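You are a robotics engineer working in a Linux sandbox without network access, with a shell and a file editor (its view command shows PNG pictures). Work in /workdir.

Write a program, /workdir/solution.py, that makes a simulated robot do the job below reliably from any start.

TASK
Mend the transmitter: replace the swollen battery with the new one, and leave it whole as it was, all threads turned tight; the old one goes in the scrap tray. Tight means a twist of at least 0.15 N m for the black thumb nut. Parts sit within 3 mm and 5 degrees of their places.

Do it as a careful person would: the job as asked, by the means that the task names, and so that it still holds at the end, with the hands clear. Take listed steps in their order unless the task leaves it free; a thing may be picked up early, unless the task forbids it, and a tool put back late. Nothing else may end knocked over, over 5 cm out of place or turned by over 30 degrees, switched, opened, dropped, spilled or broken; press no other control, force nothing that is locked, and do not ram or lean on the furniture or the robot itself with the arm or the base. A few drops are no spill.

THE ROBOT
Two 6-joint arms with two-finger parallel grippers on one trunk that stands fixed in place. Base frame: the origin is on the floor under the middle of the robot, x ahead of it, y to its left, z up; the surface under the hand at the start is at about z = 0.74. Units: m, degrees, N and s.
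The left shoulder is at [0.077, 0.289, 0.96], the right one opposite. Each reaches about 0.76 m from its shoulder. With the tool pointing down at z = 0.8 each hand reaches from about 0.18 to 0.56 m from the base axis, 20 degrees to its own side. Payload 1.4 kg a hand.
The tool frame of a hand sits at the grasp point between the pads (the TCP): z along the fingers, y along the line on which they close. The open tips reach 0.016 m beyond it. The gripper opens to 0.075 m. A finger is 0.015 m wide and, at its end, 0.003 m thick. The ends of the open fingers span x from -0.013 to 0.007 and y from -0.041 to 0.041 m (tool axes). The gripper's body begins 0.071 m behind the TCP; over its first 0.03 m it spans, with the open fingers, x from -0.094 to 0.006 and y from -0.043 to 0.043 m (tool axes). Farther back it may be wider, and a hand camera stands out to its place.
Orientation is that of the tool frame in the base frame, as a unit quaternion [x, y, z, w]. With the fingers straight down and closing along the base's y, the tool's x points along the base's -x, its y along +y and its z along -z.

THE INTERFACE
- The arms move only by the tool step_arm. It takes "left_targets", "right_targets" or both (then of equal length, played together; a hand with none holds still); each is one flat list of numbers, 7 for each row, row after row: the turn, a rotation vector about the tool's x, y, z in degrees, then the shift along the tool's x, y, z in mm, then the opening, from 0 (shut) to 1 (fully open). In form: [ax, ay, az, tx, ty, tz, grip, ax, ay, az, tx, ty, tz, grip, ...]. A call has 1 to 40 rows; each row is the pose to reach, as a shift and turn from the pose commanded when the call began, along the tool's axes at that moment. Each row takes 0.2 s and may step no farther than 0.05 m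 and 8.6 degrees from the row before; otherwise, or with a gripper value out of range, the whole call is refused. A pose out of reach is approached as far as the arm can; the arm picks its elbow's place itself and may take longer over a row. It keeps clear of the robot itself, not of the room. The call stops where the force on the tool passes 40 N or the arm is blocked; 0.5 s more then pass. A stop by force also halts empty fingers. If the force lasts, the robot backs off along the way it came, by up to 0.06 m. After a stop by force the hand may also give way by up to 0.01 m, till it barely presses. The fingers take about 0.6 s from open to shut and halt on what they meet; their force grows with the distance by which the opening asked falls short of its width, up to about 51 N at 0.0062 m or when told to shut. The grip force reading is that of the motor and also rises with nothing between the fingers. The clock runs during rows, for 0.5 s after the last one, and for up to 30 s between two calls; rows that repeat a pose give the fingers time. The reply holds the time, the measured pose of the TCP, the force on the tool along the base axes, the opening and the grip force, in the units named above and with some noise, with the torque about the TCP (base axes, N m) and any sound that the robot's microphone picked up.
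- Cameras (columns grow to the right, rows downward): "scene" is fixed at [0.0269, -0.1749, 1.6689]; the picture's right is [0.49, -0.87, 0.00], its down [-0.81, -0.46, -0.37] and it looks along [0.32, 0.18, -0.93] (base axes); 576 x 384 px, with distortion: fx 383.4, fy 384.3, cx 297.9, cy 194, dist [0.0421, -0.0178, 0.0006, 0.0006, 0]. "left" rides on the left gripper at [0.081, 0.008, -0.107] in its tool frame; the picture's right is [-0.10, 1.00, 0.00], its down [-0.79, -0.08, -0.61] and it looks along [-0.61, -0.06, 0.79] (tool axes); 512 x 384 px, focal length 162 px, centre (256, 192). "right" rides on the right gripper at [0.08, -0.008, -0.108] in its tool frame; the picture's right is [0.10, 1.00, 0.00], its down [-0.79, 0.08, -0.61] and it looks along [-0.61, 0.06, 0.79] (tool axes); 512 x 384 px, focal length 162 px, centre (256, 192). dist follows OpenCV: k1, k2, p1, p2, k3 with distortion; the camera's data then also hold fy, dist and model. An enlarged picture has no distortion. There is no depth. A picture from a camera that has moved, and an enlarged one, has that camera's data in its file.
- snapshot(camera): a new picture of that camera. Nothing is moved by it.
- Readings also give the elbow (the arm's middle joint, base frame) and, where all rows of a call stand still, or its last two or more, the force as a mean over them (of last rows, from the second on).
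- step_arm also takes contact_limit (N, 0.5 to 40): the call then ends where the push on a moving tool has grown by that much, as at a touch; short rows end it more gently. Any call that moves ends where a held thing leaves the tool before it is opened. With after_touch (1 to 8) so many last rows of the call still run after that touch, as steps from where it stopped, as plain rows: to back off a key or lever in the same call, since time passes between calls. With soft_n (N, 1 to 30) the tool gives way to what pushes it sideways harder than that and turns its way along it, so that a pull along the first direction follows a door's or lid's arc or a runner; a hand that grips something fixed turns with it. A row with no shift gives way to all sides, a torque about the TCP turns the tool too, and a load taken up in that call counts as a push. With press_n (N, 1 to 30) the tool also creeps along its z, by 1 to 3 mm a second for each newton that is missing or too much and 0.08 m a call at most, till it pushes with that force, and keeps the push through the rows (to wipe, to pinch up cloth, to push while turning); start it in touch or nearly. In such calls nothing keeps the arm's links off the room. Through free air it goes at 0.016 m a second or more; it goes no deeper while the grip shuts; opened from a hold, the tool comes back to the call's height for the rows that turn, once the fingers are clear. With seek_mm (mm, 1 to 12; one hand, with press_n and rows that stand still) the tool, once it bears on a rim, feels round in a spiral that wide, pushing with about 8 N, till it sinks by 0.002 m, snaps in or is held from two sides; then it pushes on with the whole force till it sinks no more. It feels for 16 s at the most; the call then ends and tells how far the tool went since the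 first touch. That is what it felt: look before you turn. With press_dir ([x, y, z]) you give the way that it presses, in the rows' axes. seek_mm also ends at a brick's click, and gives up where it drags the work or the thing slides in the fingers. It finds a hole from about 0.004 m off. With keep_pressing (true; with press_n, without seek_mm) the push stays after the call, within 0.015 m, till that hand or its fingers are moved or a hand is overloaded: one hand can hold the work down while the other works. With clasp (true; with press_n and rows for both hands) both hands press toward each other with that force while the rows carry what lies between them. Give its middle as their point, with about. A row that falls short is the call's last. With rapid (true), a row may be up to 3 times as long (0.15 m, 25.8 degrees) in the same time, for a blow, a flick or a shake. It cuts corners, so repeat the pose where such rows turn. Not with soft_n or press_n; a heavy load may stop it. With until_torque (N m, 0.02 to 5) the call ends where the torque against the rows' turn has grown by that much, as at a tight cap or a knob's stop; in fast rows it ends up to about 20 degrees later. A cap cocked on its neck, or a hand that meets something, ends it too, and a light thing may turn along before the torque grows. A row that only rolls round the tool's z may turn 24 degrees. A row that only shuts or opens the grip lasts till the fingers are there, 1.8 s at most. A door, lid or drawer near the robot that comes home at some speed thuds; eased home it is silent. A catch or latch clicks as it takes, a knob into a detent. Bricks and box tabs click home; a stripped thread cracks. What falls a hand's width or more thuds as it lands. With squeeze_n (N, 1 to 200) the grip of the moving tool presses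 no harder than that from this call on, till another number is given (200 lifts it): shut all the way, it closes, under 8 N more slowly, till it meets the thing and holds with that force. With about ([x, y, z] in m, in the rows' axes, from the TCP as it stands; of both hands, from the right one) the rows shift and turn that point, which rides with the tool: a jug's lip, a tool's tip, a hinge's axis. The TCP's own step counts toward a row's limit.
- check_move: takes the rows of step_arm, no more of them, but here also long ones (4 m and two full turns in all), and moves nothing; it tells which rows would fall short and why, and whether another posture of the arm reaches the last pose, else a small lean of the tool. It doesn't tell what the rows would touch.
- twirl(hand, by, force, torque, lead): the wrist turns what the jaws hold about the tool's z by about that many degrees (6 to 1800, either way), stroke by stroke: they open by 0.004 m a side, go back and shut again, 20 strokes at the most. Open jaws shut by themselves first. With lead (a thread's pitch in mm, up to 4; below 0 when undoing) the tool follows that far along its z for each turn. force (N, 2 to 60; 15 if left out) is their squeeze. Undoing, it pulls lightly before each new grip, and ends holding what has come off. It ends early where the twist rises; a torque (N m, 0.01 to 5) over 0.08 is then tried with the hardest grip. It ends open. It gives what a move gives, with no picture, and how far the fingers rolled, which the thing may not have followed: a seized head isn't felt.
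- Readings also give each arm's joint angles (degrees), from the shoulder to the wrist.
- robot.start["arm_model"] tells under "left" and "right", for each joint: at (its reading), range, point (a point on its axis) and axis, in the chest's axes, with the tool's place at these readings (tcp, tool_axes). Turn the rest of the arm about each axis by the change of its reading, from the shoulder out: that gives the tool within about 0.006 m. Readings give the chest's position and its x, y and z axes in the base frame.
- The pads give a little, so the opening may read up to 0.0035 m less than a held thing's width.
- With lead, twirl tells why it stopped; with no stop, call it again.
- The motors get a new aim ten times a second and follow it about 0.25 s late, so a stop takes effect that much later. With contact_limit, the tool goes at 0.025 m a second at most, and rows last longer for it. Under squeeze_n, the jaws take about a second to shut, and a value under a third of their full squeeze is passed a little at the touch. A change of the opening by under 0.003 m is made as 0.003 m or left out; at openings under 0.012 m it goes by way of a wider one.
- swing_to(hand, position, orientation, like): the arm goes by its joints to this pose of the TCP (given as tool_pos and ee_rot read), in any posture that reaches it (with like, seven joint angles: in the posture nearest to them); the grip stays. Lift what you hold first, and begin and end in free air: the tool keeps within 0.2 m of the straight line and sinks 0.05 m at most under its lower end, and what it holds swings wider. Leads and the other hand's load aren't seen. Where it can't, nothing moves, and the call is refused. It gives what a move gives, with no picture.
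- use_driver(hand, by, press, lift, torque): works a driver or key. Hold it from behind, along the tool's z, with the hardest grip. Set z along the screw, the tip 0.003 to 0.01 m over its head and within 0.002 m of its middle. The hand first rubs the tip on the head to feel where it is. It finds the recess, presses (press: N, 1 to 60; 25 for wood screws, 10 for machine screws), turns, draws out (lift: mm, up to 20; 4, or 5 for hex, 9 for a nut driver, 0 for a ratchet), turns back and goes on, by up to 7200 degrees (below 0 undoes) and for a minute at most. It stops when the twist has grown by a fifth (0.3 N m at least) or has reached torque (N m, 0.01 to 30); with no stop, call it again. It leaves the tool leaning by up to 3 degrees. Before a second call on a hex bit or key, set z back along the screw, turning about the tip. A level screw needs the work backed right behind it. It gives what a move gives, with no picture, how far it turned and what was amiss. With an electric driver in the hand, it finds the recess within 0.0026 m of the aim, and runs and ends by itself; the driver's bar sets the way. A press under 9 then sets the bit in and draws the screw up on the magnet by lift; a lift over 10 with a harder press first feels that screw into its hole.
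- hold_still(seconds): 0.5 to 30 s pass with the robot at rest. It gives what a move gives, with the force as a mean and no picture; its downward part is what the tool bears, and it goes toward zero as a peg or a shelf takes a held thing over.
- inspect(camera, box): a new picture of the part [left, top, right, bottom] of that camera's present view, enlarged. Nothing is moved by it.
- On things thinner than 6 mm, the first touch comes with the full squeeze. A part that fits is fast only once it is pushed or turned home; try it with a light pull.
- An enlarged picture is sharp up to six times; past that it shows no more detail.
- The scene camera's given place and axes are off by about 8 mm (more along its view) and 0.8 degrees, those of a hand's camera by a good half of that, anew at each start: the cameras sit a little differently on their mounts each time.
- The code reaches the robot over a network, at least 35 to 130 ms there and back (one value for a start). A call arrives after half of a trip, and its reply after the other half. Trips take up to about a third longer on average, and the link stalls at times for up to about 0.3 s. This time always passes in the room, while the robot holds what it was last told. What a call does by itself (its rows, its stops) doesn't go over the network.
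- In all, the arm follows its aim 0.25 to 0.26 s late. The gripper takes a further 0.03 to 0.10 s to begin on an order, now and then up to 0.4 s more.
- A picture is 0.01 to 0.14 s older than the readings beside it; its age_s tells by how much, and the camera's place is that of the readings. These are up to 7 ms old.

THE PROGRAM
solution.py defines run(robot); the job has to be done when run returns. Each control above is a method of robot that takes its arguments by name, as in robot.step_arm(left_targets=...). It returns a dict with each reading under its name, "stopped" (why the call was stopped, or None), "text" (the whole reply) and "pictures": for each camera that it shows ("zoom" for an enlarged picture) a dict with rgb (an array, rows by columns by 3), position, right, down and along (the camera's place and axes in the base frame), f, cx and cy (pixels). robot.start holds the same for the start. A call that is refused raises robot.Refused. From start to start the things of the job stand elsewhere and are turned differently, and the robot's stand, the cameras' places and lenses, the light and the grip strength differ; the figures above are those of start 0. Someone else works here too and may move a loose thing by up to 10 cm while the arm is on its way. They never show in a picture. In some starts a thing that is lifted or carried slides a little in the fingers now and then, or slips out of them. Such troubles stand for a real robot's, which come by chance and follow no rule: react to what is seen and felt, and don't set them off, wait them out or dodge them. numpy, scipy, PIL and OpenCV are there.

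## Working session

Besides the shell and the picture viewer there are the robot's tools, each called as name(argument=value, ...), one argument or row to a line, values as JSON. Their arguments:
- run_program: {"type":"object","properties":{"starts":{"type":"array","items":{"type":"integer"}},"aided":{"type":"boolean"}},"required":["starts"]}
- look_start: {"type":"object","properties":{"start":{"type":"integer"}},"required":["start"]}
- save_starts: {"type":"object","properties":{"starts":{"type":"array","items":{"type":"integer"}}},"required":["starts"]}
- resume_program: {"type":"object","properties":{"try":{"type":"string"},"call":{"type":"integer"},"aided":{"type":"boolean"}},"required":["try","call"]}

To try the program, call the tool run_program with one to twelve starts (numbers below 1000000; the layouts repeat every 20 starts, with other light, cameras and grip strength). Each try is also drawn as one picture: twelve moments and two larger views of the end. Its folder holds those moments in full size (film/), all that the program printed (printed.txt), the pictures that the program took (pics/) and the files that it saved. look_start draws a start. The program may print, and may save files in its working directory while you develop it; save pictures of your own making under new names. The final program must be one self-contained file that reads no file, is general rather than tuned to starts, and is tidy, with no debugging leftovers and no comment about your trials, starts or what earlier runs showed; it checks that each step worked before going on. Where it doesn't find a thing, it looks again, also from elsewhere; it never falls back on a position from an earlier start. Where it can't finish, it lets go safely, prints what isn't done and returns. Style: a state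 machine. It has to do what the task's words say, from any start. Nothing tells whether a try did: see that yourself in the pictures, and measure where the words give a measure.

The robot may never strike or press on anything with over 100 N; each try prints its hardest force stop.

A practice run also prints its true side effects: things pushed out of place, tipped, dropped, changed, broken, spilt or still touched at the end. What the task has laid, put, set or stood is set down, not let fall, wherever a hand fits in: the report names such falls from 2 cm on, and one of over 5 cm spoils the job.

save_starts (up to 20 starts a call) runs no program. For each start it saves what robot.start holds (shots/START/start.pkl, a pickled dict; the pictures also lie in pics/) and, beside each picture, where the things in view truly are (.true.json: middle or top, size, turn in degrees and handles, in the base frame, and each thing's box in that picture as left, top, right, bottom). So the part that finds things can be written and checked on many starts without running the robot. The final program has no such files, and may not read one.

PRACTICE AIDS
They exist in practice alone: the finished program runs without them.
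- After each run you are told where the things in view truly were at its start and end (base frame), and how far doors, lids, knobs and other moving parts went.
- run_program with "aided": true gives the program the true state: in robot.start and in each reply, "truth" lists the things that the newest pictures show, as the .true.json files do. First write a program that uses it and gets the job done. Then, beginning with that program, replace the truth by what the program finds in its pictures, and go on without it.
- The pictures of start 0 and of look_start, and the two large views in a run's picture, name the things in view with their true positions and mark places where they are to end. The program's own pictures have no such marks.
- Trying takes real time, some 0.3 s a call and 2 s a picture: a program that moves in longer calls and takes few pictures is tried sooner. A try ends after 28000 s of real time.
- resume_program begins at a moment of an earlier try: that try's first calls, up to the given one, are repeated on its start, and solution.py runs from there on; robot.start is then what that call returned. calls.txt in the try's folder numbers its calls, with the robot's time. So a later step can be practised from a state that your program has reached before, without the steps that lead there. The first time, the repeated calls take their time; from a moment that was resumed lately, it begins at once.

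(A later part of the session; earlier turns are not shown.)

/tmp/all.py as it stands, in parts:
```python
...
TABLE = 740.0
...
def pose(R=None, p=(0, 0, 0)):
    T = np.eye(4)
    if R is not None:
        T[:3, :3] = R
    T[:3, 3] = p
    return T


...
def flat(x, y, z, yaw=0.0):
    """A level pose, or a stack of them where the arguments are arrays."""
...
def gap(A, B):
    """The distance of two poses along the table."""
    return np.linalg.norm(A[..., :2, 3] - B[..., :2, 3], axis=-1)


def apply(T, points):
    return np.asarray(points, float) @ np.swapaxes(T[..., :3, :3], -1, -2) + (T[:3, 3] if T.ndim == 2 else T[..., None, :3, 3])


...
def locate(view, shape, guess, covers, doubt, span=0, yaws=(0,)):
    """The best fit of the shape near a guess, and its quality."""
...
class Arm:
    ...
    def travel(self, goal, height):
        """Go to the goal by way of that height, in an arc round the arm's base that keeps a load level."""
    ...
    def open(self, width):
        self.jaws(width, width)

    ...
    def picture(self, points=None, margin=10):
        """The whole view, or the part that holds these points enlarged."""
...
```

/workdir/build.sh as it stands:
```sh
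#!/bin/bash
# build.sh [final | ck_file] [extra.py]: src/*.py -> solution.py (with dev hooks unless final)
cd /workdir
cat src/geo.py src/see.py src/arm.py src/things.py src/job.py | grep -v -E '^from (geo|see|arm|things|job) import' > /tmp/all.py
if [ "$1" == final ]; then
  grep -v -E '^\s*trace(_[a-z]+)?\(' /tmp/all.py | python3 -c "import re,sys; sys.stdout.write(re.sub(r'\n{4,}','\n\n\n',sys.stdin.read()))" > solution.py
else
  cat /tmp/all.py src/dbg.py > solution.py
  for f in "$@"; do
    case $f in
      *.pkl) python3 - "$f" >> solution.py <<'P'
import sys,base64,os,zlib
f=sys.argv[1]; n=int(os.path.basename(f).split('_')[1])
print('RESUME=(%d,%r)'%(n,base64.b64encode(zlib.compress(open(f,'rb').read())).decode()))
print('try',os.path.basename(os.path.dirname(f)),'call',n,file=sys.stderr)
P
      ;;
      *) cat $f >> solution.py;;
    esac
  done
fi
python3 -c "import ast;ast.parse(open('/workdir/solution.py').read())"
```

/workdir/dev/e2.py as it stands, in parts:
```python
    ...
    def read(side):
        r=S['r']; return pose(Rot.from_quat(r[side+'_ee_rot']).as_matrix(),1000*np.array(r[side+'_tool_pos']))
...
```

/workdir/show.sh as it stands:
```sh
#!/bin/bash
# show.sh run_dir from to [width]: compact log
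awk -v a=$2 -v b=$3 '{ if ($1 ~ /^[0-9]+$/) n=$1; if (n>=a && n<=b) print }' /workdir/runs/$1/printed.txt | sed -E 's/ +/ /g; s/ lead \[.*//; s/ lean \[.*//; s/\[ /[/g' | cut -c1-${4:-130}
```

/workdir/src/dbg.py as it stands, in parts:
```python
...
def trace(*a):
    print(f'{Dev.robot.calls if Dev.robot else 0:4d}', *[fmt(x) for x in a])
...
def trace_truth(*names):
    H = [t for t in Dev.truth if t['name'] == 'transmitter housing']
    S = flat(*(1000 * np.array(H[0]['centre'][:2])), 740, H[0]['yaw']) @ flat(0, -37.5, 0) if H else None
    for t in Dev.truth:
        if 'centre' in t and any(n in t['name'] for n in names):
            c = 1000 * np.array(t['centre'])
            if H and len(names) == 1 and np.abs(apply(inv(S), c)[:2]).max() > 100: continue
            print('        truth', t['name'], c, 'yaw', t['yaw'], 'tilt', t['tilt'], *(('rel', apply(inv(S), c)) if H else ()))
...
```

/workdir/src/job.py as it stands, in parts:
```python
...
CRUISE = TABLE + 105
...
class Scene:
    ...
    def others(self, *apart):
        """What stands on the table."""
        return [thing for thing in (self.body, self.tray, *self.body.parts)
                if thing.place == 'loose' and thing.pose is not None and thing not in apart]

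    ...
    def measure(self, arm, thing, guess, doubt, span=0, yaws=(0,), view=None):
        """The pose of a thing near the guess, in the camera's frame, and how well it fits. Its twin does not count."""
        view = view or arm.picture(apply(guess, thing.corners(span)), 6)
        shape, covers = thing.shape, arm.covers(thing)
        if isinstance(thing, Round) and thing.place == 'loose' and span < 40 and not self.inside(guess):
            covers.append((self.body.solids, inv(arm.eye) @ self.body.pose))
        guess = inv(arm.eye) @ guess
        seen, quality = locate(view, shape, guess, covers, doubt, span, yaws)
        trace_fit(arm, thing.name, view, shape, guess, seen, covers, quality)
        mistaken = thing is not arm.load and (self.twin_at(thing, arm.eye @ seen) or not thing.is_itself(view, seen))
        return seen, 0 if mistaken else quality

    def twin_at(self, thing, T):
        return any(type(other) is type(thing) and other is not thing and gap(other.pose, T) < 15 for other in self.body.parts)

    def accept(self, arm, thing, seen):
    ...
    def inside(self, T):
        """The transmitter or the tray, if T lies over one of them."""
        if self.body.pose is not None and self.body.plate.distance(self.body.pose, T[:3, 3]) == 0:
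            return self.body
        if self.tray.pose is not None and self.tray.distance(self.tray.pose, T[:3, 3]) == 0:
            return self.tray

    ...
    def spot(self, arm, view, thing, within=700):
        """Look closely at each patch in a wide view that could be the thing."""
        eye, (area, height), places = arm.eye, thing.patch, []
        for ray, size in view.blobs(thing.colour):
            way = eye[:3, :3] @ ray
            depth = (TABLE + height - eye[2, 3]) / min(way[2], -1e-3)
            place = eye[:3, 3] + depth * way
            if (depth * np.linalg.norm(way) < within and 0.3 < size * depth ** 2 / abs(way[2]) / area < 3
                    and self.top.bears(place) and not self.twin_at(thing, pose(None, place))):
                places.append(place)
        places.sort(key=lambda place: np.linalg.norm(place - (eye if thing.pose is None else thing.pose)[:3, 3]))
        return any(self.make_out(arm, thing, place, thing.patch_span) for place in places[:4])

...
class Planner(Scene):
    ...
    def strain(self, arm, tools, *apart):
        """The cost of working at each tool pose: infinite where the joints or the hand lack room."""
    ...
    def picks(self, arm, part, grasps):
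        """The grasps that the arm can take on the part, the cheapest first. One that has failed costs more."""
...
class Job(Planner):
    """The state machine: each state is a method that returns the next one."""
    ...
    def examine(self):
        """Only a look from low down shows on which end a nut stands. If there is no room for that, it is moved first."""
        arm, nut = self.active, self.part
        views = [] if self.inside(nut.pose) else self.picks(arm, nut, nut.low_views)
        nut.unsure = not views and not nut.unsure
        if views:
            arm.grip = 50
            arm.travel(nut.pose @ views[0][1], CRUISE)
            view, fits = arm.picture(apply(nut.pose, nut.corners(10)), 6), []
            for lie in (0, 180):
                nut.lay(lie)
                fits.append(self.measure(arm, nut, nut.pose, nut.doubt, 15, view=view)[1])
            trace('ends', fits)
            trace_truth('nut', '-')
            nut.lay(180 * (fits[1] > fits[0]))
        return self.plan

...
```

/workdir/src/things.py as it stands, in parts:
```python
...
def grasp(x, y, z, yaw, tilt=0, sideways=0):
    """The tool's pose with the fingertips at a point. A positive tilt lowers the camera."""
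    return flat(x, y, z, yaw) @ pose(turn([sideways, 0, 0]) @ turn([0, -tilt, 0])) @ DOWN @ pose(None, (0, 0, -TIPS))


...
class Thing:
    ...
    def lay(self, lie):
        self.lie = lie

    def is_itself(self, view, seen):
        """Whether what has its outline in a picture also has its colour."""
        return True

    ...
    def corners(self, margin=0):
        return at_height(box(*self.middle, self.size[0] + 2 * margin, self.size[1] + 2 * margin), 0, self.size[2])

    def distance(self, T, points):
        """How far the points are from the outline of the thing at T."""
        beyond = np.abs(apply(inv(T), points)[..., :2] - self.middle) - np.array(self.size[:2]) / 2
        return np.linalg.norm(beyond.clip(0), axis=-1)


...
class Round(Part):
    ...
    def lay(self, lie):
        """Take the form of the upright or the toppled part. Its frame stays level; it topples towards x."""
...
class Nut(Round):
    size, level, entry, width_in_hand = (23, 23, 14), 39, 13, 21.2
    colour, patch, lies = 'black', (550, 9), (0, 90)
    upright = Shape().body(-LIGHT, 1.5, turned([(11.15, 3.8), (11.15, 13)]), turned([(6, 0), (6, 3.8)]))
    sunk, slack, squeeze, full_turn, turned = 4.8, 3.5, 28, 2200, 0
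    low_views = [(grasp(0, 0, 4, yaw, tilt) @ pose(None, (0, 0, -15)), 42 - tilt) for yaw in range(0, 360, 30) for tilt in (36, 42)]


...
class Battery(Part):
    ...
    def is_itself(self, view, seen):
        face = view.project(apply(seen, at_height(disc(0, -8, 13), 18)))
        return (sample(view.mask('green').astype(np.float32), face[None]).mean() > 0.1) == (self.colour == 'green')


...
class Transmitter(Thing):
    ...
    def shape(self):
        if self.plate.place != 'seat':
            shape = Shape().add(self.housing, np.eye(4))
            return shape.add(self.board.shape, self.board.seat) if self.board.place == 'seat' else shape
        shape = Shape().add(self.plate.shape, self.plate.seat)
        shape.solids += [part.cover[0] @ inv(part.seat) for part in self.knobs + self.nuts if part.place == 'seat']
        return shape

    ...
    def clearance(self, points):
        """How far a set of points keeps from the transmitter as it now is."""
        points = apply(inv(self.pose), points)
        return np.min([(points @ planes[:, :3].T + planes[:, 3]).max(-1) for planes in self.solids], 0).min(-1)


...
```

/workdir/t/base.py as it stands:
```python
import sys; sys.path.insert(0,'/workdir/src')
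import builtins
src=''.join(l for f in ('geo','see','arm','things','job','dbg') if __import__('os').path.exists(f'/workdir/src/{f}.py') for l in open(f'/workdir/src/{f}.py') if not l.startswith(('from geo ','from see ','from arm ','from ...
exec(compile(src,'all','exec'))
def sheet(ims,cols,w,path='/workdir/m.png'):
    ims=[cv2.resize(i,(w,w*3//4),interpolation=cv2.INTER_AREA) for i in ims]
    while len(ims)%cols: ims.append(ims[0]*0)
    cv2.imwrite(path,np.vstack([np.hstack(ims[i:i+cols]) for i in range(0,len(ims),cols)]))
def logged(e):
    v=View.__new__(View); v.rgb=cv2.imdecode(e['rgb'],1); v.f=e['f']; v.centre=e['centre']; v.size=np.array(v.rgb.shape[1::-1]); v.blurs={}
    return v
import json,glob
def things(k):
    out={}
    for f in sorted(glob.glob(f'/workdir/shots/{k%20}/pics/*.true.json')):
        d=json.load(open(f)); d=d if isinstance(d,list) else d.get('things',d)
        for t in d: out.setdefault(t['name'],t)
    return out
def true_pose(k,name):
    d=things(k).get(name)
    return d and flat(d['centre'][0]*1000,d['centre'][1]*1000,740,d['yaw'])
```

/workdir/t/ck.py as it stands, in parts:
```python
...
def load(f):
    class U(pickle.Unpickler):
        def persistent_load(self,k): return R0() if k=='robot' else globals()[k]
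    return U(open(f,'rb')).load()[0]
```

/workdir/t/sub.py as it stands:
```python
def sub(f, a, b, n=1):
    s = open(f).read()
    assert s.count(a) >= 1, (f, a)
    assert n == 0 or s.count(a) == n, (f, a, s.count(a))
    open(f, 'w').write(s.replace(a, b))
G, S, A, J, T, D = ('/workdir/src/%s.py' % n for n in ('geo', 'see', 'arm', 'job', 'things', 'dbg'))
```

View /workdir/m.png

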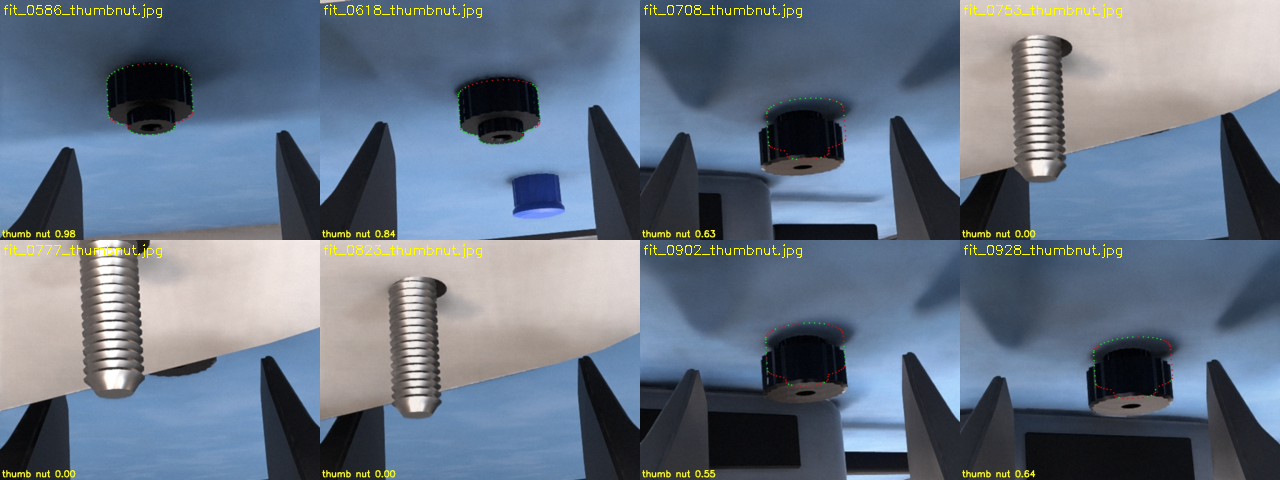

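```bash
cd /workdir && ./show.sh 040_start113 586 706 130 | grep -E "plan thumb|ground|==  ?(release|set_down)|fit thumb" | awk '!/fit/ || /q=(0.[6-9]|1)/' | cut -c1-125 | head -70; ls runs/040_start113/ | grep -E "fit_0(59|60|62|63|64|65|66|67|68|69|70)" | tr '\n' ' '
```

```text
 586 fit thumb nut q=0.98 d [-5.2 -3.9 -4.6] [0. 0.1 3. ] at [517.3 459.9 742.2 y3.0 t0.1]
 586 plan thumb nut table 62.59 left [0.0 0.0 16.0 y90.0 t0.0] table
 588 fit thumb nut q=0.98 d [-4.6 1.3 -1.7] [0. 0. -0.] at [517.9 465.0 745.2 y-0.0 t0.1]
 590 fit thumb nut q=0.99 d [-1.1 1.9 -0.8] [0. 0. -0.] at [516.8 466.9 744.3 y-0.0 t0.1]
 602 fit thumb nut q=0.95 d [-0.2 -2.7 -0. ] [-0. 0. 3.] at [512.3 462.7 741.3 y3.2 t0.6]
 604 fit thumb nut q=1.00 d [0.1 0. -0. ] [-0. 0. -0.] at [510.1 461.3 759.9 y3.2 t0.8]
 606 fit thumb nut q=1.00 d [0.1 0. 0. ] [-0. -0. -0.] at [338.1 381.1 775.6 y90.2 t0.3]
 606 == set_down t=747 cpu=8 thumb nut table
 609 ground 6.96
 609 == release t=750 cpu=8 thumb nut table
 613 fit thumb nut q=1.00 d [-3.2 0.3 5.1] [-0. 0. -0.] at [335.5 380.8 745.1 y-0.0 t0.0]
 616 fit thumb nut q=1.00 d [-1.7 -0.1 5.3] [-0. -0. -0.] at [339.6 380.0 745.3 y-0.0 t0.0]
 618 fit thumb nut q=0.84 d [-4. 1.7 -3. ] [0. -0. 0.] at [335.6 381.7 742.2 y-0.0 t0.0]
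 618 plan thumb nut table 25.50 left [6.8 0.0 17.9 y180.0 t30.0] table
 621 fit thumb nut q=0.63 d [-1. 0.6 5.1] [0.1 -0. -0. ] at [338.6 380.6 750.3 y-0.0 t0.1]
 624 fit thumb nut q=0.92 d [-0.1 -1. 5.1] [-0. 0. -0.] at [338.5 379.6 755.4 y-0.0 t0.1]
 634 fit thumb nut q=0.82 d [-2.9 -0. 0. ] [-0. -0. 3.] at [336.7 381.0 754.6 y2.9 t0.6]
 636 fit thumb nut q=0.98 d [-0. 0. -0.1] [-0. -0. 0.] at [335.4 380.5 774.8 y2.9 t0.7]
 638 fit thumb nut q=1.00 d [0. -0. -0.1] [-0. -0. 0.] at [401.8 315.9 787.3 y-29.3 t71.7]
 638 == set_down t=787 cpu=11 thumb nut table
 643 ground -5.64
 643 == release t=792 cpu=11 thumb nut table
 647 fit thumb nut q=0.97 d [-4.2 2.7 1.2] [0. 0. 147.5] at [389.2 320.3 741.2 y147.5 t0.0]
 647 fit thumb nut q=0.97 d [-6.5 4.2 1.2] [0. 0. -32.6] at [386.9 321.8 741.2 y-32.6 t0.0]
 650 fit thumb nut q=0.76 d [-1.7 -0.4 10.8] [0.6 -0.2 152.8] at [388.9 320.8 750.8 y152.8 t0.5]
 650 fit thumb nut q=1.00 d [-4.4 0.9 11.5] [0.2 0.7 -27.1] at [386.2 322.1 751.5 y-27.1 t0.7]
 650 plan thumb nut table 56.92 left [-0.0 0.0 16.0 y180.0 t0.0] table
 652 fit thumb nut q=0.98 d [-5.2 1. -2.6] [0. -0.4 -0.1] at [382.0 325.4 749.0 y-27.3 t0.3]
 654 fit thumb nut q=0.96 d [-1. 0.9 -0.8] [-0. -0. -0.4] at [381.6 326.6 748.2 y-27.7 t0.3]
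 663 fit thumb nut q=0.95 d [3.3 0.1 0. ] [-0. 0.1 -0. ] at [384.1 326.0 745.0 y-27.8 t0.7]
 665 fit thumb nut q=1.00 d [-0. 0. -0.] [-0. -0. 0.] at [385.2 325.4 766.3 y-27.9 t0.6]
 667 fit thumb nut q=1.00 d [0. -0. -0.] [0. -0. 0.] at [319.2 380.8 773.4 y-30.1 t0.3]
 667 == set_down t=821 cpu=17 thumb nut table
 670 ground 4.89
 670 == release t=824 cpu=17 thumb nut table
 674 fit thumb nut q=0.75 d [-5.3 3.3 9.8] [0. -0. 0.] at [318.5 382.1 749.8 y0.0 t0.0]
 674 fit thumb nut q=0.75 d [7.3 -5.5 -18.1] [0. -0. 3.] at [317.4 382.7 749.9 y3.0 t0.0]
 674 fit thumb nut q=0.91 d [-4.2 2.6 7.8] [-0.1 0. 150.4] at [319.6 381.3 747.8 y150.4 t0.1]
 674 fit thumb nut q=0.98 d [-6.8 4.1 8.1] [0. 0. -30.1] at [317.0 382.9 748.1 y-30.1 t0.0]
 677 fit thumb nut q=0.78 d [-2.4 -1. 11.5] [0.6 -0.1 150.3] at [325.8 378.3 751.5 y150.3 t0.4]
 677 fit thumb nut q=1.00 d [-5. 0.3 12.3] [0.2 0.9 -29.6] at [323.1 379.7 752.3 y-29.6 t0.9]
 677 plan thumb nut table 15.22 left [3.9 0.0 17.9 y180.0 t30.0] table
 679 fit thumb nut q=1.00 d [-7.8 -0.5 0.9] [-0. -0.1 1.3] at [316.2 383.1 753.3 y-28.2 t0.8]
 681 fit thumb nut q=0.84 d [-0.6 1.4 0.5] [-0. 0.3 -0.1] at [316.3 384.6 753.8 y-28.4 t1.1]
 690 fit thumb nut q=0.71 d [0.5 -0. -0. ] [0. -0. -0.] at [318.8 384.7 750.4 y-28.3 t1.7]
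 692 fit thumb nut q=0.78 d [-0. 0. -0.1] [-0. -0. -0.] at [317.4 384.3 770.4 y-28.4 t1.9]
 694 fit thumb nut q=0.73 d [0.1 0. -0. ] [-0. -0. -0.] at [384.4 314.0 783.7 y-29.7 t71.5]
 694 == set_down t=856 cpu=22 thumb nut table
 699 ground -3.97
 699 == release t=860 cpu=22 thumb nut table
 703 fit thumb nut q=0.88 d [-4.1 2.3 4. ] [-0.1 -0. 0. ] at [373.4 321.3 744.0 y0.0 t0.1]
 706 fit thumb nut q=1.00 d [-1.6 0.3 5.6] [-0. -0. 0.] at [376.6 320.2 745.6 y0.0 t0.0]
fit_0590_thumbnut.jpg fit_0602_thumbnut.jpg fit_0604_thumbnut.jpg fit_0606_thumbnut.jpg fit_0620_thumbnut.jpg fit_0621_thumbnut.jpg fit_0623_thumbnut.jpg fit_0624_thumbnut.jpg fit_0634_thumbnut.jpg fit_0636_thumbnut.jpg fit_0638_thumbnut.jpg fit_0647_thumbnut.jpg fit_0650_thumbnut.jpg fit_0652_thumbnut.jpg fit_0654_thumbnut.jpg fit_0663_thumbnut.jpg fit_0665_thumbnut.jpg fit_0667_thumbnut.jpg fit_0674_thumbnut.jpg fit_0677_thumbnut.jpg fit_0679_thumbnut.jpg fit_0681_thumbnut.jpg fit_0690_thumbnut.jpg fit_0692_thumbnut.jpg fit_0694_thumbnut.jpg fit_0703_thumbnut.jpg fit_0706_thumbnut.jpg fit_0708_thumbnut.jpg 
```

```bash
cd /workdir && cat > t/ends.py <<'E'
exec(open('/workdir/t/base.py').read())
import sys
def entries(pats):
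    for d in sorted(sum((glob.glob('/workdir/runs/'+p) for p in pats),[])):
        txt=open(d+'/printed.txt').read().split('\n')
        L=pickle.load(open(d+'/log.pkl','rb'))
        for i,l in enumerate(txt):
            if ' ends ' in l:
                c=int(l.split()[0]); e=[x for x in L if x['call']==c][0]
                eye=e['tool']@e['mount']; p=(eye@e['guess'])[:2,3]; tl=None; best=40
                for t in txt[i+1:i+4]:
                    if 'truth black' in t:
                        xy=np.array(t.split('[')[1].split(']')[0].split(),float)[:2]
                        if np.linalg.norm(xy-p)<best: best=np.linalg.norm(xy-p); tl=int(t.split('tilt')[1].split()[0])
                yield d.split('/')[-1],c,e,tl
if __name__=='__main__':
  for d,c,e,tl in entries(sys.argv[1:]):
    v=logged(e); out=[]
    for k in (1,0.4,0.25):
        r=[]
        for lie in (0,180):
            n=Nut('n'); n.lay(lie); n.shape.bodies=[(k*a,b,p) for a,b,p in n.shape.bodies]
            r.append(round(locate(v,n.shape,e['guess'],e['covers'],n.doubt,15)[1],2))
        out.append(r)
    print(d,c,tl,out)
E
python3 t/ends.py '040*'
```

```text
040_start113 586 180 [[0.58, 0.98], [0.36, 0.84], [0.31, 0.81]]
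040_start113 618 180 [[0.5, 0.84], [0.45, 0.85], [0.33, 0.79]]
040_start113 708 0 [[0.87, 0.63], [0.73, 0.54], [0.63, 0.45]]
040_start113 753 0 [[0.0, 0.0], [0.0, 0.0], [0.0, 0.0]]
040_start113 777 0 [[0.0, 0.0], [0.0, 0.0], [0.0, 0.0]]
040_start113 823 0 [[0.0, 0.0], [0.0, 0.0], [0.0, 0.0]]
040_start113 902 0 [[0.7, 0.55], [0.63, 0.37], [0.49, 0.29]]
040_start113 928 0 [[0.67, 0.64], [0.39, 0.33], [0.54, 0.29]]
```

```bash
cd /workdir && cat > /tmp/e.py <<'E'
exec(open('/workdir/t/sub.py').read())
sub(J,'''        views = [] if self.inside(nut.pose) else self.picks(arm, nut, nut.low_views)
        nut.unsure = not views and not nut.unsure
        if views:
            arm.grip = 50
            arm.travel(nut.pose @ views[0][1], CRUISE)
''','''        tools = nut.pose @ nut.low_views
        sights = apply(tools, np.linspace(arm.mount[:3, 3], (0, 0, 30), 10))
        room = np.min([other.distance(other.pose, sights).min(1) for other in self.others(nut)], 0)
        costs = np.where(room > 8, self.strain(arm, tools, nut) + (30 - room).clip(0), np.inf)
        nut.unsure = costs.min() > 50 and not nut.unsure
        if costs.min() <= 50:
            arm.grip = 50
            arm.travel(tools[costs.argmin()], CRUISE)
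''')
sub(T,"    low_views = [(grasp(0, 0, 4, yaw, tilt) @ pose(None, (0, 0, -15)), 42 - tilt) for yaw in range(0, 360, 30) for tilt in (36, 42)]\n",
"    low_views = flat(0, 0, 0, np.arange(0, 360, 15)) @ grasp(0, 0, 4, 0, 41) @ pose(None, (0, 0, -15))\n")
sub(J,'''        mistaken = thing is not arm.load and (self.twin_at(thing, arm.eye @ seen) or not thing.is_itself(view, seen))
        return seen, 0 if mistaken else quality

''','''        return seen, quality * (thing is arm.load or (thing.is_itself(view, seen) and not self.is_other(thing, arm.eye @ seen)))

''')
sub(J,'''    def twin_at(self, thing, T):
        return any(type(other) is type(thing) and other is not thing and gap(other.pose, T) < 15 for other in self.body.parts)
''','''    def is_other(self, thing, T):
        """Whether what looks like the thing at T is its twin, or an antenna."""
        body = self.body
        if isinstance(thing, Nut) and not self.inside(T) and body.clearance(np.array([[*T[:2, 3], TABLE + 10]])) < 4:
            return True
        return any(type(other) is type(thing) and other is not thing and gap(other.pose, T) < 15 for other in body.parts)
''')
sub(J,"self.twin_at(thing, pose(None, place))","self.is_other(thing, pose(None, place))")
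sub(J,'''and how well it fits. Its twin does not count."""''','''and how well it fits. A look-alike does not count."""''')
E
python3 /tmp/e.py
cat > x/ends.py <<'E'
PAD = 2500
_to_do, _examine, _find = Job.to_do, Job.examine, Job.find
def to_do(self):
    b = self.body; n = b.nuts[0]
    if n.place == 'seat' and n.fast: return [(k, 'table') for k in b.knobs + [n] if k.place == 'seat']
    if not hasattr(self, 'looks'): self.looks = 0; n.unsure = True
    if n.lie or n.unsure: return [(n, 'table')]
    if self.looks >= 4: return []
    n.lay(180); self.wrong = True; trace('INJECT flip')
    return [(n, 'table')]
def find(self):
    nxt = _find(self); n = self.part
    if n.lie == 90 and getattr(self, 'wrong', False):
        F = flat(0, 0, 0, 180)
        n.grasps = [(F @ g, c) for g, c in n.grasps]; n.righting = F @ n.righting @ F; trace('INJECT wrong way')
    return nxt
def examine(self):
    self.wrong = False; self.looks += 1
    _examine(self)
    arm, nut = self.active, self.part
    tools = nut.pose @ nut.low_views
    sights = apply(tools, np.linspace(arm.mount[:3, 3], (0, 0, 30), 10))
    room = np.min([other.distance(other.pose, sights).min(1) for other in self.others(nut)], 0)
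    costs = np.where(room > 8, self.strain(arm, tools, nut) + (30 - room).clip(0), np.inf)
    ok = np.flatnonzero(costs < 50); trace('views', ok)
    for k in ok[[0, -1]] if len(ok) else ():
        arm.travel(tools[k], CRUISE)
        view = arm.picture(apply(nut.pose, nut.corners(10)), 6)
        trace('ends', self.measure(arm, nut, nut.pose, nut.doubt, 15, view=view)[1]); trace_truth('nut', '-')
    return self.plan
Job.to_do, Job.examine, Job.find = to_do, examine, find
STOP = lambda job, name: job.troubles >= 6 or job.errands > 22
E
./build.sh x/ends.py
```

```text
(no output)
```

run_program(
  starts=[21,45,68,92,131,156],
  aided=true,
)

```text
start 21: the program ran to its end; ended at 790 s after 555 calls; force stops 0; side effects: none; picture: runs/041_start21/film.png
truly, at the start (base frame, m): transmitter housing middle [0.367, 0.253, 0.766], turned -129.0 degrees; screen board middle [0.338, 0.276, 0.774], turned -129.0 degrees; orange key pad middle [0.313, 0.296, 0.776], turned -129.0 degrees; white face plate middle [0.338, 0.276, 0.785], turned -129.0 degrees; new battery middle [0.474, -0.048, 0.749], turned 171.0 degrees; black thumb nut middle [0.346, 0.35, 0.786], turned -129.0 degrees; black thumb nut middle [0.268, 0.253, 0.786], turned -129.0 degrees; blue stick knob middle [0.387, 0.311, 0.79], turned -129.0 degrees; blue stick knob middle [0.314, 0.221, 0.79], turned -129.0 degrees; scrap top [0.335, -0.22, 0.744], turned -90.0 degrees; scrap tray middle [0.335, -0.22, 0.754], turned -90.0 degrees
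truly, at the end (base frame, m): transmitter housing middle [0.366, 0.257, 0.766], turned -126.0 degrees; screen board middle [0.335, 0.279, 0.774], turned -126.0 degrees; orange key pad middle [0.31, 0.298, 0.776], turned -126.0 degrees; white face plate middle [0.336, 0.279, 0.785], turned -126.0 degrees; new battery middle [0.474, -0.048, 0.749], turned 171.0 degrees; black thumb nut middle [0.539, 0.284, 0.747], turned 143.0 degrees; black thumb nut middle [0.267, 0.253, 0.786], turned -126.0 degrees; blue stick knob middle [0.433, 0.104, 0.749], turned -173.0 degrees; blue stick knob middle [0.471, 0.146, 0.749], turned -147.0 degrees; scrap top [0.335, -0.22, 0.744], turned -90.0 degrees; scrap tray middle [0.335, -0.22, 0.754], turned -90.0 degrees

start 45: the program ran to its end; ended at 418 s after 303 calls; force stops 0; side effects: none; picture: runs/041_start45/film.png
truly, at the start (base frame, m): transmitter housing middle [0.52, 0.254, 0.766], turned -134.0 degrees; screen board middle [0.493, 0.28, 0.774], turned -134.0 degrees; orange key pad middle [0.47, 0.302, 0.776], turned -134.0 degrees; white face plate middle [0.493, 0.28, 0.785], turned -134.0 degrees; new battery middle [0.552, -0.16, 0.749], turned 168.0 degrees; black thumb nut middle [0.507, 0.352, 0.786], turned -134.0 degrees; black thumb nut middle [0.421, 0.264, 0.786], turned -134.0 degrees; blue stick knob middle [0.545, 0.31, 0.79], turned -134.0 degrees; blue stick knob middle [0.464, 0.227, 0.79], turned -134.0 degrees; scrap top [0.351, -0.043, 0.744], turned 54.0 degrees; scrap tray middle [0.351, -0.043, 0.754], turned 54.0 degrees
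truly, at the end (base frame, m): transmitter housing middle [0.519, 0.259, 0.766], turned -132.0 degrees; screen board middle [0.49, 0.284, 0.774], turned -131.0 degrees; orange key pad middle [0.467, 0.306, 0.776], turned -132.0 degrees; white face plate middle [0.491, 0.284, 0.785], turned -132.0 degrees; new battery middle [0.552, -0.16, 0.749], turned 168.0 degrees; black thumb nut middle [0.558, 0.437, 0.751], turned -60.0 degrees; black thumb nut middle [0.419, 0.264, 0.786], turned -131.0 degrees; blue stick knob middle [0.433, 0.127, 0.749], turned -147.0 degrees; blue stick knob middle [0.292, 0.32, 0.749], turned -117.0 degrees; scrap top [0.351, -0.043, 0.744], turned 54.0 degrees; scrap tray middle [0.351, -0.043, 0.754], turned 54.0 degrees

start 68: the program ran to its end; ended at 426 s after 279 calls; force stops 1, the hardest at 40 N; side effects: none; picture: runs/041_start68/film.png
truly, at the start (base frame, m): transmitter housing middle [0.453, 0.177, 0.766], turned -84.0 degrees; screen board middle [0.416, 0.173, 0.774], turned -84.0 degrees; orange key pad middle [0.384, 0.17, 0.776], turned -84.0 degrees; white face plate middle [0.416, 0.173, 0.785], turned -84.0 degrees; new battery middle [0.454, -0.202, 0.749], turned 85.0 degrees; black thumb nut middle [0.37, 0.23, 0.786], turned -84.0 degrees; black thumb nut middle [0.383, 0.107, 0.786], turned -84.0 degrees; blue stick knob middle [0.426, 0.232, 0.79], turned -84.0 degrees; blue stick knob middle [0.438, 0.117, 0.79], turned -84.0 degrees; scrap top [0.37, -0.061, 0.744], turned -73.0 degrees; scrap tray middle [0.37, -0.061, 0.754], turned -73.0 degrees; leaflet middle [0.721, 0.185, 0.873], turned -94.0 degrees
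truly, at the end (base frame, m): transmitter housing middle [0.454, 0.176, 0.766], turned -84.0 degrees; screen board middle [0.416, 0.173, 0.774], turned -84.0 degrees; orange key pad middle [0.385, 0.17, 0.776], turned -84.0 degrees; white face plate middle [0.417, 0.173, 0.785], turned -84.0 degrees; new battery middle [0.454, -0.202, 0.749], turned 85.0 degrees; black thumb nut middle [0.243, 0.043, 0.751], turned 76.0 degrees; black thumb nut middle [0.383, 0.107, 0.786], turned -84.0 degrees; blue stick knob middle [0.293, 0.278, 0.749], turned -61.0 degrees; blue stick knob middle [0.273, 0.395, 0.749], turned -65.0 degrees; scrap top [0.37, -0.061, 0.744], turned -73.0 degrees; scrap tray middle [0.37, -0.061, 0.754], turned -73.0 degrees

start 92: the program ran to its end; ended at 484 s after 343 calls; force stops 0; side effects: none; picture: runs/041_start92/film.png
truly, at the start (base frame, m): transmitter housing middle [0.395, 0.196, 0.766], turned -114.0 degrees; screen board middle [0.361, 0.212, 0.774], turned -114.0 degrees; orange key pad middle [0.332, 0.225, 0.776], turned -114.0 degrees; white face plate middle [0.361, 0.212, 0.785], turned -114.0 degrees; new battery middle [0.441, -0.003, 0.749], turned 53.0 degrees; black thumb nut middle [0.35, 0.285, 0.786], turned -114.0 degrees; black thumb nut middle [0.299, 0.172, 0.786], turned -114.0 degrees; blue stick knob middle [0.399, 0.258, 0.79], turned -114.0 degrees; blue stick knob middle [0.351, 0.153, 0.79], turned -114.0 degrees; scrap top [0.285, -0.17, 0.744], turned -90.0 degrees; scrap tray middle [0.285, -0.17, 0.754], turned -90.0 degrees
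truly, at the end (base frame, m): transmitter housing middle [0.394, 0.199, 0.766], turned -113.0 degrees; screen board middle [0.36, 0.214, 0.774], turned -113.0 degrees; orange key pad middle [0.331, 0.226, 0.776], turned -113.0 degrees; white face plate middle [0.36, 0.213, 0.785], turned -113.0 degrees; new battery middle [0.441, -0.003, 0.749], turned 53.0 degrees; black thumb nut middle [0.281, 0.534, 0.747], turned 142.0 degrees; black thumb nut middle [0.299, 0.172, 0.786], turned -113.0 degrees; blue stick knob middle [0.342, 0.063, 0.749], turned -153.0 degrees; blue stick knob middle [0.501, 0.063, 0.749], turned -152.0 degrees; scrap top [0.285, -0.17, 0.744], turned -90.0 degrees; scrap tray middle [0.285, -0.17, 0.754], turned -90.0 degrees

start 131: the program ran to its end; ended at 429 s after 291 calls; force stops 0; side effects: none; picture: runs/041_start131/film.png
truly, at the start (base frame, m): transmitter housing middle [0.475, 0.154, 0.766], turned -97.0 degrees; screen board middle [0.438, 0.159, 0.774], turned -97.0 degrees; orange key pad middle [0.406, 0.162, 0.776], turned -97.0 degrees; white face plate middle [0.438, 0.159, 0.785], turned -97.0 degrees; new battery middle [0.423, -0.048, 0.749], turned 150.0 degrees; black thumb nut middle [0.406, 0.225, 0.786], turned -97.0 degrees; black thumb nut middle [0.391, 0.102, 0.786], turned -97.0 degrees; blue stick knob middle [0.461, 0.214, 0.79], turned -97.0 degrees; blue stick knob middle [0.447, 0.099, 0.79], turned -97.0 degrees; scrap top [0.335, -0.22, 0.744], turned -90.0 degrees; scrap tray middle [0.335, -0.22, 0.754], turned -90.0 degrees
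truly, at the end (base frame, m): transmitter housing middle [0.473, 0.156, 0.766], turned -95.0 degrees; white face plate middle [0.436, 0.16, 0.785], turned -95.0 degrees; new battery middle [0.423, -0.048, 0.749], turned 150.0 degrees; black thumb nut middle [0.359, 0.482, 0.747], turned -171.0 degrees; blue stick knob middle [0.279, 0.403, 0.749], turned -87.0 degrees; scrap top [0.335, -0.22, 0.744], turned -90.0 degrees; scrap tray middle [0.335, -0.22, 0.754], turned -90.0 degrees

start 156: the program ran to its end; ended at 461 s after 311 calls; force stops 0; side effects: none; picture: runs/041_start156/film.png
truly, at the start (base frame, m): transmitter housing middle [0.469, 0.117, 0.766], turned -35.0 degrees; screen board middle [0.448, 0.086, 0.774], turned -35.0 degrees; orange key pad middle [0.429, 0.06, 0.776], turned -35.0 degrees; white face plate middle [0.448, 0.086, 0.785], turned -35.0 degrees; new battery middle [0.484, -0.079, 0.749], turned 68.0 degrees; black thumb nut middle [0.374, 0.089, 0.786], turned -35.0 degrees; black thumb nut middle [0.475, 0.018, 0.786], turned -35.0 degrees; blue stick knob middle [0.409, 0.133, 0.79], turned -35.0 degrees; blue stick knob middle [0.504, 0.066, 0.79], turned -35.0 degrees; scrap top [0.385, -0.22, 0.744], turned -90.0 degrees; scrap tray middle [0.385, -0.22, 0.754], turned -90.0 degrees; leaflet middle [0.73, 0.168, 0.873], turned -91.0 degrees
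truly, at the end (base frame, m): transmitter housing middle [0.473, 0.115, 0.766], turned -35.0 degrees; screen board middle [0.451, 0.085, 0.774], turned -35.0 degrees; orange key pad middle [0.433, 0.059, 0.776], turned -35.0 degrees; white face plate middle [0.451, 0.085, 0.785], turned -35.0 degrees; new battery middle [0.484, -0.079, 0.749], turned 68.0 degrees; black thumb nut middle [0.321, -0.044, 0.747], turned -62.0 degrees; black thumb nut middle [0.479, 0.016, 0.786], turned -35.0 degrees; blue stick knob middle [0.319, 0.321, 0.749], turned -32.0 degrees; scrap top [0.385, -0.22, 0.744], turned -90.0 degrees; scrap tray middle [0.385, -0.22, 0.754], turned -90.0 degrees
```

```bash
cd /workdir && for d in runs/041*; do echo "-- $d"; grep -E "INJECT|== (examine|report)|^[a-z_]+: |##.*stopp|Error|plan thumb" $d/printed.txt | sed -E 's/ +/ /g; s/cpu=.*//; s/thumb nut table//; s/left \[.* t/t/' | cut -c1-100 | tr '\n' ';' | cut -c1-1500; echo; done; python3 t/ends.py '041*'
```

```text
-- runs/041_start131
 77 plan  20.72 table; 157 plan  20.84 table; 183 == examine t=270 ; 189 INJECT flip; 189 plan  60.89 table; 216 == examine t=316 ; 222 INJECT flip; 222 plan  60.53 table; 249 == examine t=363 ; 255 INJECT flip; 255 plan  60.54 table; 283 == examine t=410 ; 291 == report t=429 ;

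-- runs/041_start156
 89 plan  18.49 table; 165 plan  20.58 table; 195 == examine t=291 ; 195 INJECT flip; 195 plan  63.74 table; 221 == examine t=326 ; 227 plan  62.67 right [-0.0 0.0 16.0 y150.0 t0.0] table; 256 == examine t=375 ; 262 INJECT flip; 262 plan  61.73 right [-0.0 0.0 16.0 y180.0 t0.0] table; 289 == examine t=419 ; 311 == report t=461 ;

-- runs/041_start21
 76 plan  17.04 table; 156 plan  17.70 table; 183 == examine t=264 ; 189 INJECT flip; 189 plan  59.65 table; 218 == examine t=313 ; 224 INJECT flip; 224 plan  29.39 table; 255 INJECT wrong way; 255 plan  75.97 table; 286 INJECT wrong way; 286 plan  16.70 table; 316 == examine t=440 ; 322 plan  64.92 table; 350 == examine t=500 ; 356 plan  59.93 table; 383 == examine t=542 ; 383 plan  17.70 table; 414 == examine t=580 ; 420 plan  59.60 table; 449 == examine t=628 ; 455 plan  36.02 table; 483 plan  67.38 table; 515 plan  16.70 table; 547 == examine t=761 ; 555 == report t=790 ;

-- runs/041_start45
 74 plan  18.20 table; 161 plan  18.24 table; 188 == examine t=273 ; 194 INJECT flip; 194 plan  58.05 table; 221 == examine t=318 ; 227 INJECT flip; 227 plan  16.65 table; 258 INJECT wrong way;plan: no way is seen to bring the thumb nut to the table; 267 INJECT wrong way;plan: no way is seen to bring the thumb nut to the table; 276 INJECT wrong way;plan: no way is seen to bring the thumb nut to the table; 285 INJECT wrong way;plan: no way is seen to bring the thumb nut to the table; 294 INJECT wrong way;plan: no way is seen to bring the thumb nut to the table; 303 INJECT wrong way;plan: no way is seen to bring the thumb nut to the table;

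-- runs/041_start68
 78 plan  17.88 table; 149 plan  17.59 table; 176 == examine t=266 ; 176 INJECT flip; 176 plan  62.15 table; 206 == examine t=307 ; 212 INJECT flip; 212 plan  17.11 table;pick: the fingers have missed the thumb nut; 240 == examine t=372 ; 241 ## step_arm ['stopped in row 20 (left hand): the force on the tool passed its limit at 40 N (th;examine: the left arm was stopped: stopped in row 20 (left hand): the force on the tool passed its l; 251 == examine t=394 ;examine: the left arm was stopped: out of reach;recover: the left arm was stopped: out of reach;recover: the left arm was stopped: out of reach;recover: the left arm was stopped: out of reach;

-- runs/041_start92
 73 plan  20.90 table; 147 plan  20.68 table; 174 == examine t=246 ; 180 INJECT flip; 180 plan  62.69 table; 210 == examine t=293 ; 216 INJECT flip; 216 plan  21.70 table; 244 INJECT wrong way; 244 plan  68.45 table; 271 INJECT wrong way; 271 plan  19.18 table; 300 == examine t=419 ; 306 plan  65.79 table; 335 == examine t=464 ; 343 == report t=484 ;

041_start131 185 0 [[0.75, 0.62], [0.71, 0.57], [0.7, 0.56]]
041_start131 187 0 [[0.82, 0.65], [0.8, 0.63], [0.74, 0.58]]
041_start131 189 0 [[0.94, 0.64], [0.81, 0.61], [0.73, 0.57]]
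041_start131 218 0 [[0.81, 0.57], [0.73, 0.59], [0.72, 0.56]]
041_start131 220 0 [[0.91, 0.63], [0.79, 0.6], [0.73, 0.57]]
041_start131 222 0 [[0.93, 0.61], [0.85, 0.59], [0.76, 0.57]]
041_start131 251 0 [[0.83, 0.58], [0.69, 0.58], [0.67, 0.55]]
041_start131 253 0 [[0.84, 0.64], [0.78, 0.61], [0.73, 0.58]]
041_start131 255 0 [[0.93, 0.62], [0.81, 0.59], [0.74, 0.55]]
041_start131 285 0 [[0.82, 0.6], [0.74, 0.6], [0.71, 0.58]]
041_start131 287 0 [[0.83, 0.66], [0.78, 0.61], [0.75, 0.58]]
041_start131 289 0 [[0.93, 0.6], [0.78, 0.59], [0.74, 0.56]]
041_start156 223 0 [[0.39, 0.68], [0.21, 0.6], [0.18, 0.58]]
041_start156 225 0 [[0.27, 0.68], [0.22, 0.6], [0.16, 0.57]]
041_start156 227 0 [[0.38, 0.66], [0.21, 0.57], [0.18, 0.55]]
041_start156 258 0 [[0.79, 0.59], [0.72, 0.59], [0.71, 0.58]]
041_start156 260 0 [[0.79, 0.66], [0.72, 0.59], [0.69, 0.56]]
041_start156 262 0 [[0.83, 0.71], [0.74, 0.59], [0.71, 0.58]]
041_start156 291 0 [[0.85, 0.63], [0.77, 0.44], [0.73, 0.57]]
041_start156 293 0 [[0.82, 0.6], [0.7, 0.6], [0.69, 0.45]]
041_start156 295 0 [[0.81, 0.67], [0.74, 0.54], [0.71, 0.42]]
041_start21 185 0 [[0.92, 0.66], [0.83, 0.62], [0.75, 0.59]]
041_start21 187 0 [[0.89, 0.68], [0.8, 0.61], [0.77, 0.58]]
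041_start21 189 0 [[0.94, 0.59], [0.85, 0.61], [0.77, 0.57]]
041_start21 220 0 [[0.85, 0.63], [0.77, 0.6], [0.74, 0.58]]
041_start21 222 0 [[0.91, 0.65], [0.79, 0.61], [0.74, 0.59]]
041_start21 224 0 [[0.9, 0.66], [0.8, 0.62], [0.78, 0.61]]
041_start21 318 180 [[0.91, 1.0], [0.77, 1.0], [0.7, 0.92]]
041_start21 320 180 [[0.91, 0.99], [0.78, 0.87], [0.66, 0.78]]
041_start21 322 180 [[0.89, 1.0], [0.75, 0.96], [0.63, 0.85]]
041_start21 352 179 [[0.83, 1.0], [0.75, 0.92], [0.64, 0.8]]
041_start21 354 179 [[0.84, 1.0], [0.71, 0.89], [0.57, 0.78]]
041_start21 356 179 [[0.81, 1.0], [0.75, 0.89], [0.59, 0.78]]
041_start21 416 180 [[0.87, 0.97], [0.7, 0.87], [0.63, 0.79]]
041_start21 418 180 [[0.86, 0.98], [0.73, 0.87], [0.59, 0.77]]
041_start21 420 180 [[0.83, 1.0], [0.74, 0.97], [0.67, 0.84]]
041_start21 451 179 [[0.92, 1.0], [0.74, 0.91], [0.63, 0.82]]
041_start21 453 179 [[0.91, 0.98], [0.73, 0.91], [0.64, 0.81]]
041_start21 455 179 [[0.85, 0.98], [0.74, 0.89], [0.68, 0.84]]
041_start21 549 0 [[0.99, 0.69], [0.94, 0.66], [0.82, 0.6]]
041_start21 551 0 [[0.88, 0.56], [0.8, 0.64], [0.75, 0.6]]
041_start21 553 0 [[0.97, 0.68], [0.93, 0.65], [0.81, 0.59]]
041_start45 190 0 [[0.88, 0.58], [0.81, 0.57], [0.72, 0.56]]
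041_start45 192 0 [[0.73, 0.58], [0.68, 0.53], [0.64, 0.49]]
041_start45 194 0 [[0.79, 0.64], [0.74, 0.59], [0.72, 0.56]]
041_start45 223 0 [[0.79, 0.58], [0.75, 0.61], [0.74, 0.59]]
041_start45 225 0 [[0.82, 0.63], [0.77, 0.61], [0.76, 0.59]]
041_start45 227 0 [[0.77, 0.59], [0.71, 0.58], [0.73, 0.57]]
041_start68 208 0 [[0.84, 0.67], [0.76, 0.61], [0.74, 0.59]]
041_start68 210 0 [[0.79, 0.65], [0.72, 0.6], [0.72, 0.58]]
041_start68 212 0 [[0.78, 0.62], [0.76, 0.57], [0.73, 0.54]]
041_start68 253 90 [[0.67, 0.48], [0.66, 0.67], [0.62, 0.58]]
041_start68 255 90 [[0.73, 0.57], [0.67, 0.46], [0.6, 0.46]]
041_start92 176 0 [[0.81, 0.53], [0.73, 0.47], [0.67, 0.4]]
041_start92 178 0 [[0.87, 0.68], [0.78, 0.61], [0.69, 0.43]]
041_start92 180 0 [[0.94, 0.65], [0.79, 0.45], [0.68, 0.41]]
041_start92 212 0 [[0.76, 0.63], [0.71, 0.39], [0.71, 0.39]]
041_start92 214 0 [[0.84, 0.54], [0.7, 0.42], [0.7, 0.39]]
041_start92 216 0 [[0.61, 0.65], [0.62, 0.38], [0.56, 0.33]]
041_start92 302 180 [[0.76, 0.98], [0.64, 0.78], [0.53, 0.69]]
041_start92 304 180 [[0.77, 0.97], [0.65, 0.82], [0.52, 0.69]]
041_start92 306 180 [[0.78, 0.98], [0.66, 0.82], [0.52, 0.67]]
041_start92 337 180 [[0.81, 0.81], [0.65, 0.73], [0.58, 0.71]]
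041_start92 339 180 [[0.8, 0.87], [0.64, 0.77], [0.6, 0.69]]
041_start92 341 180 [[0.82, 0.77], [0.63, 0.65], [0.53, 0.45]]
```

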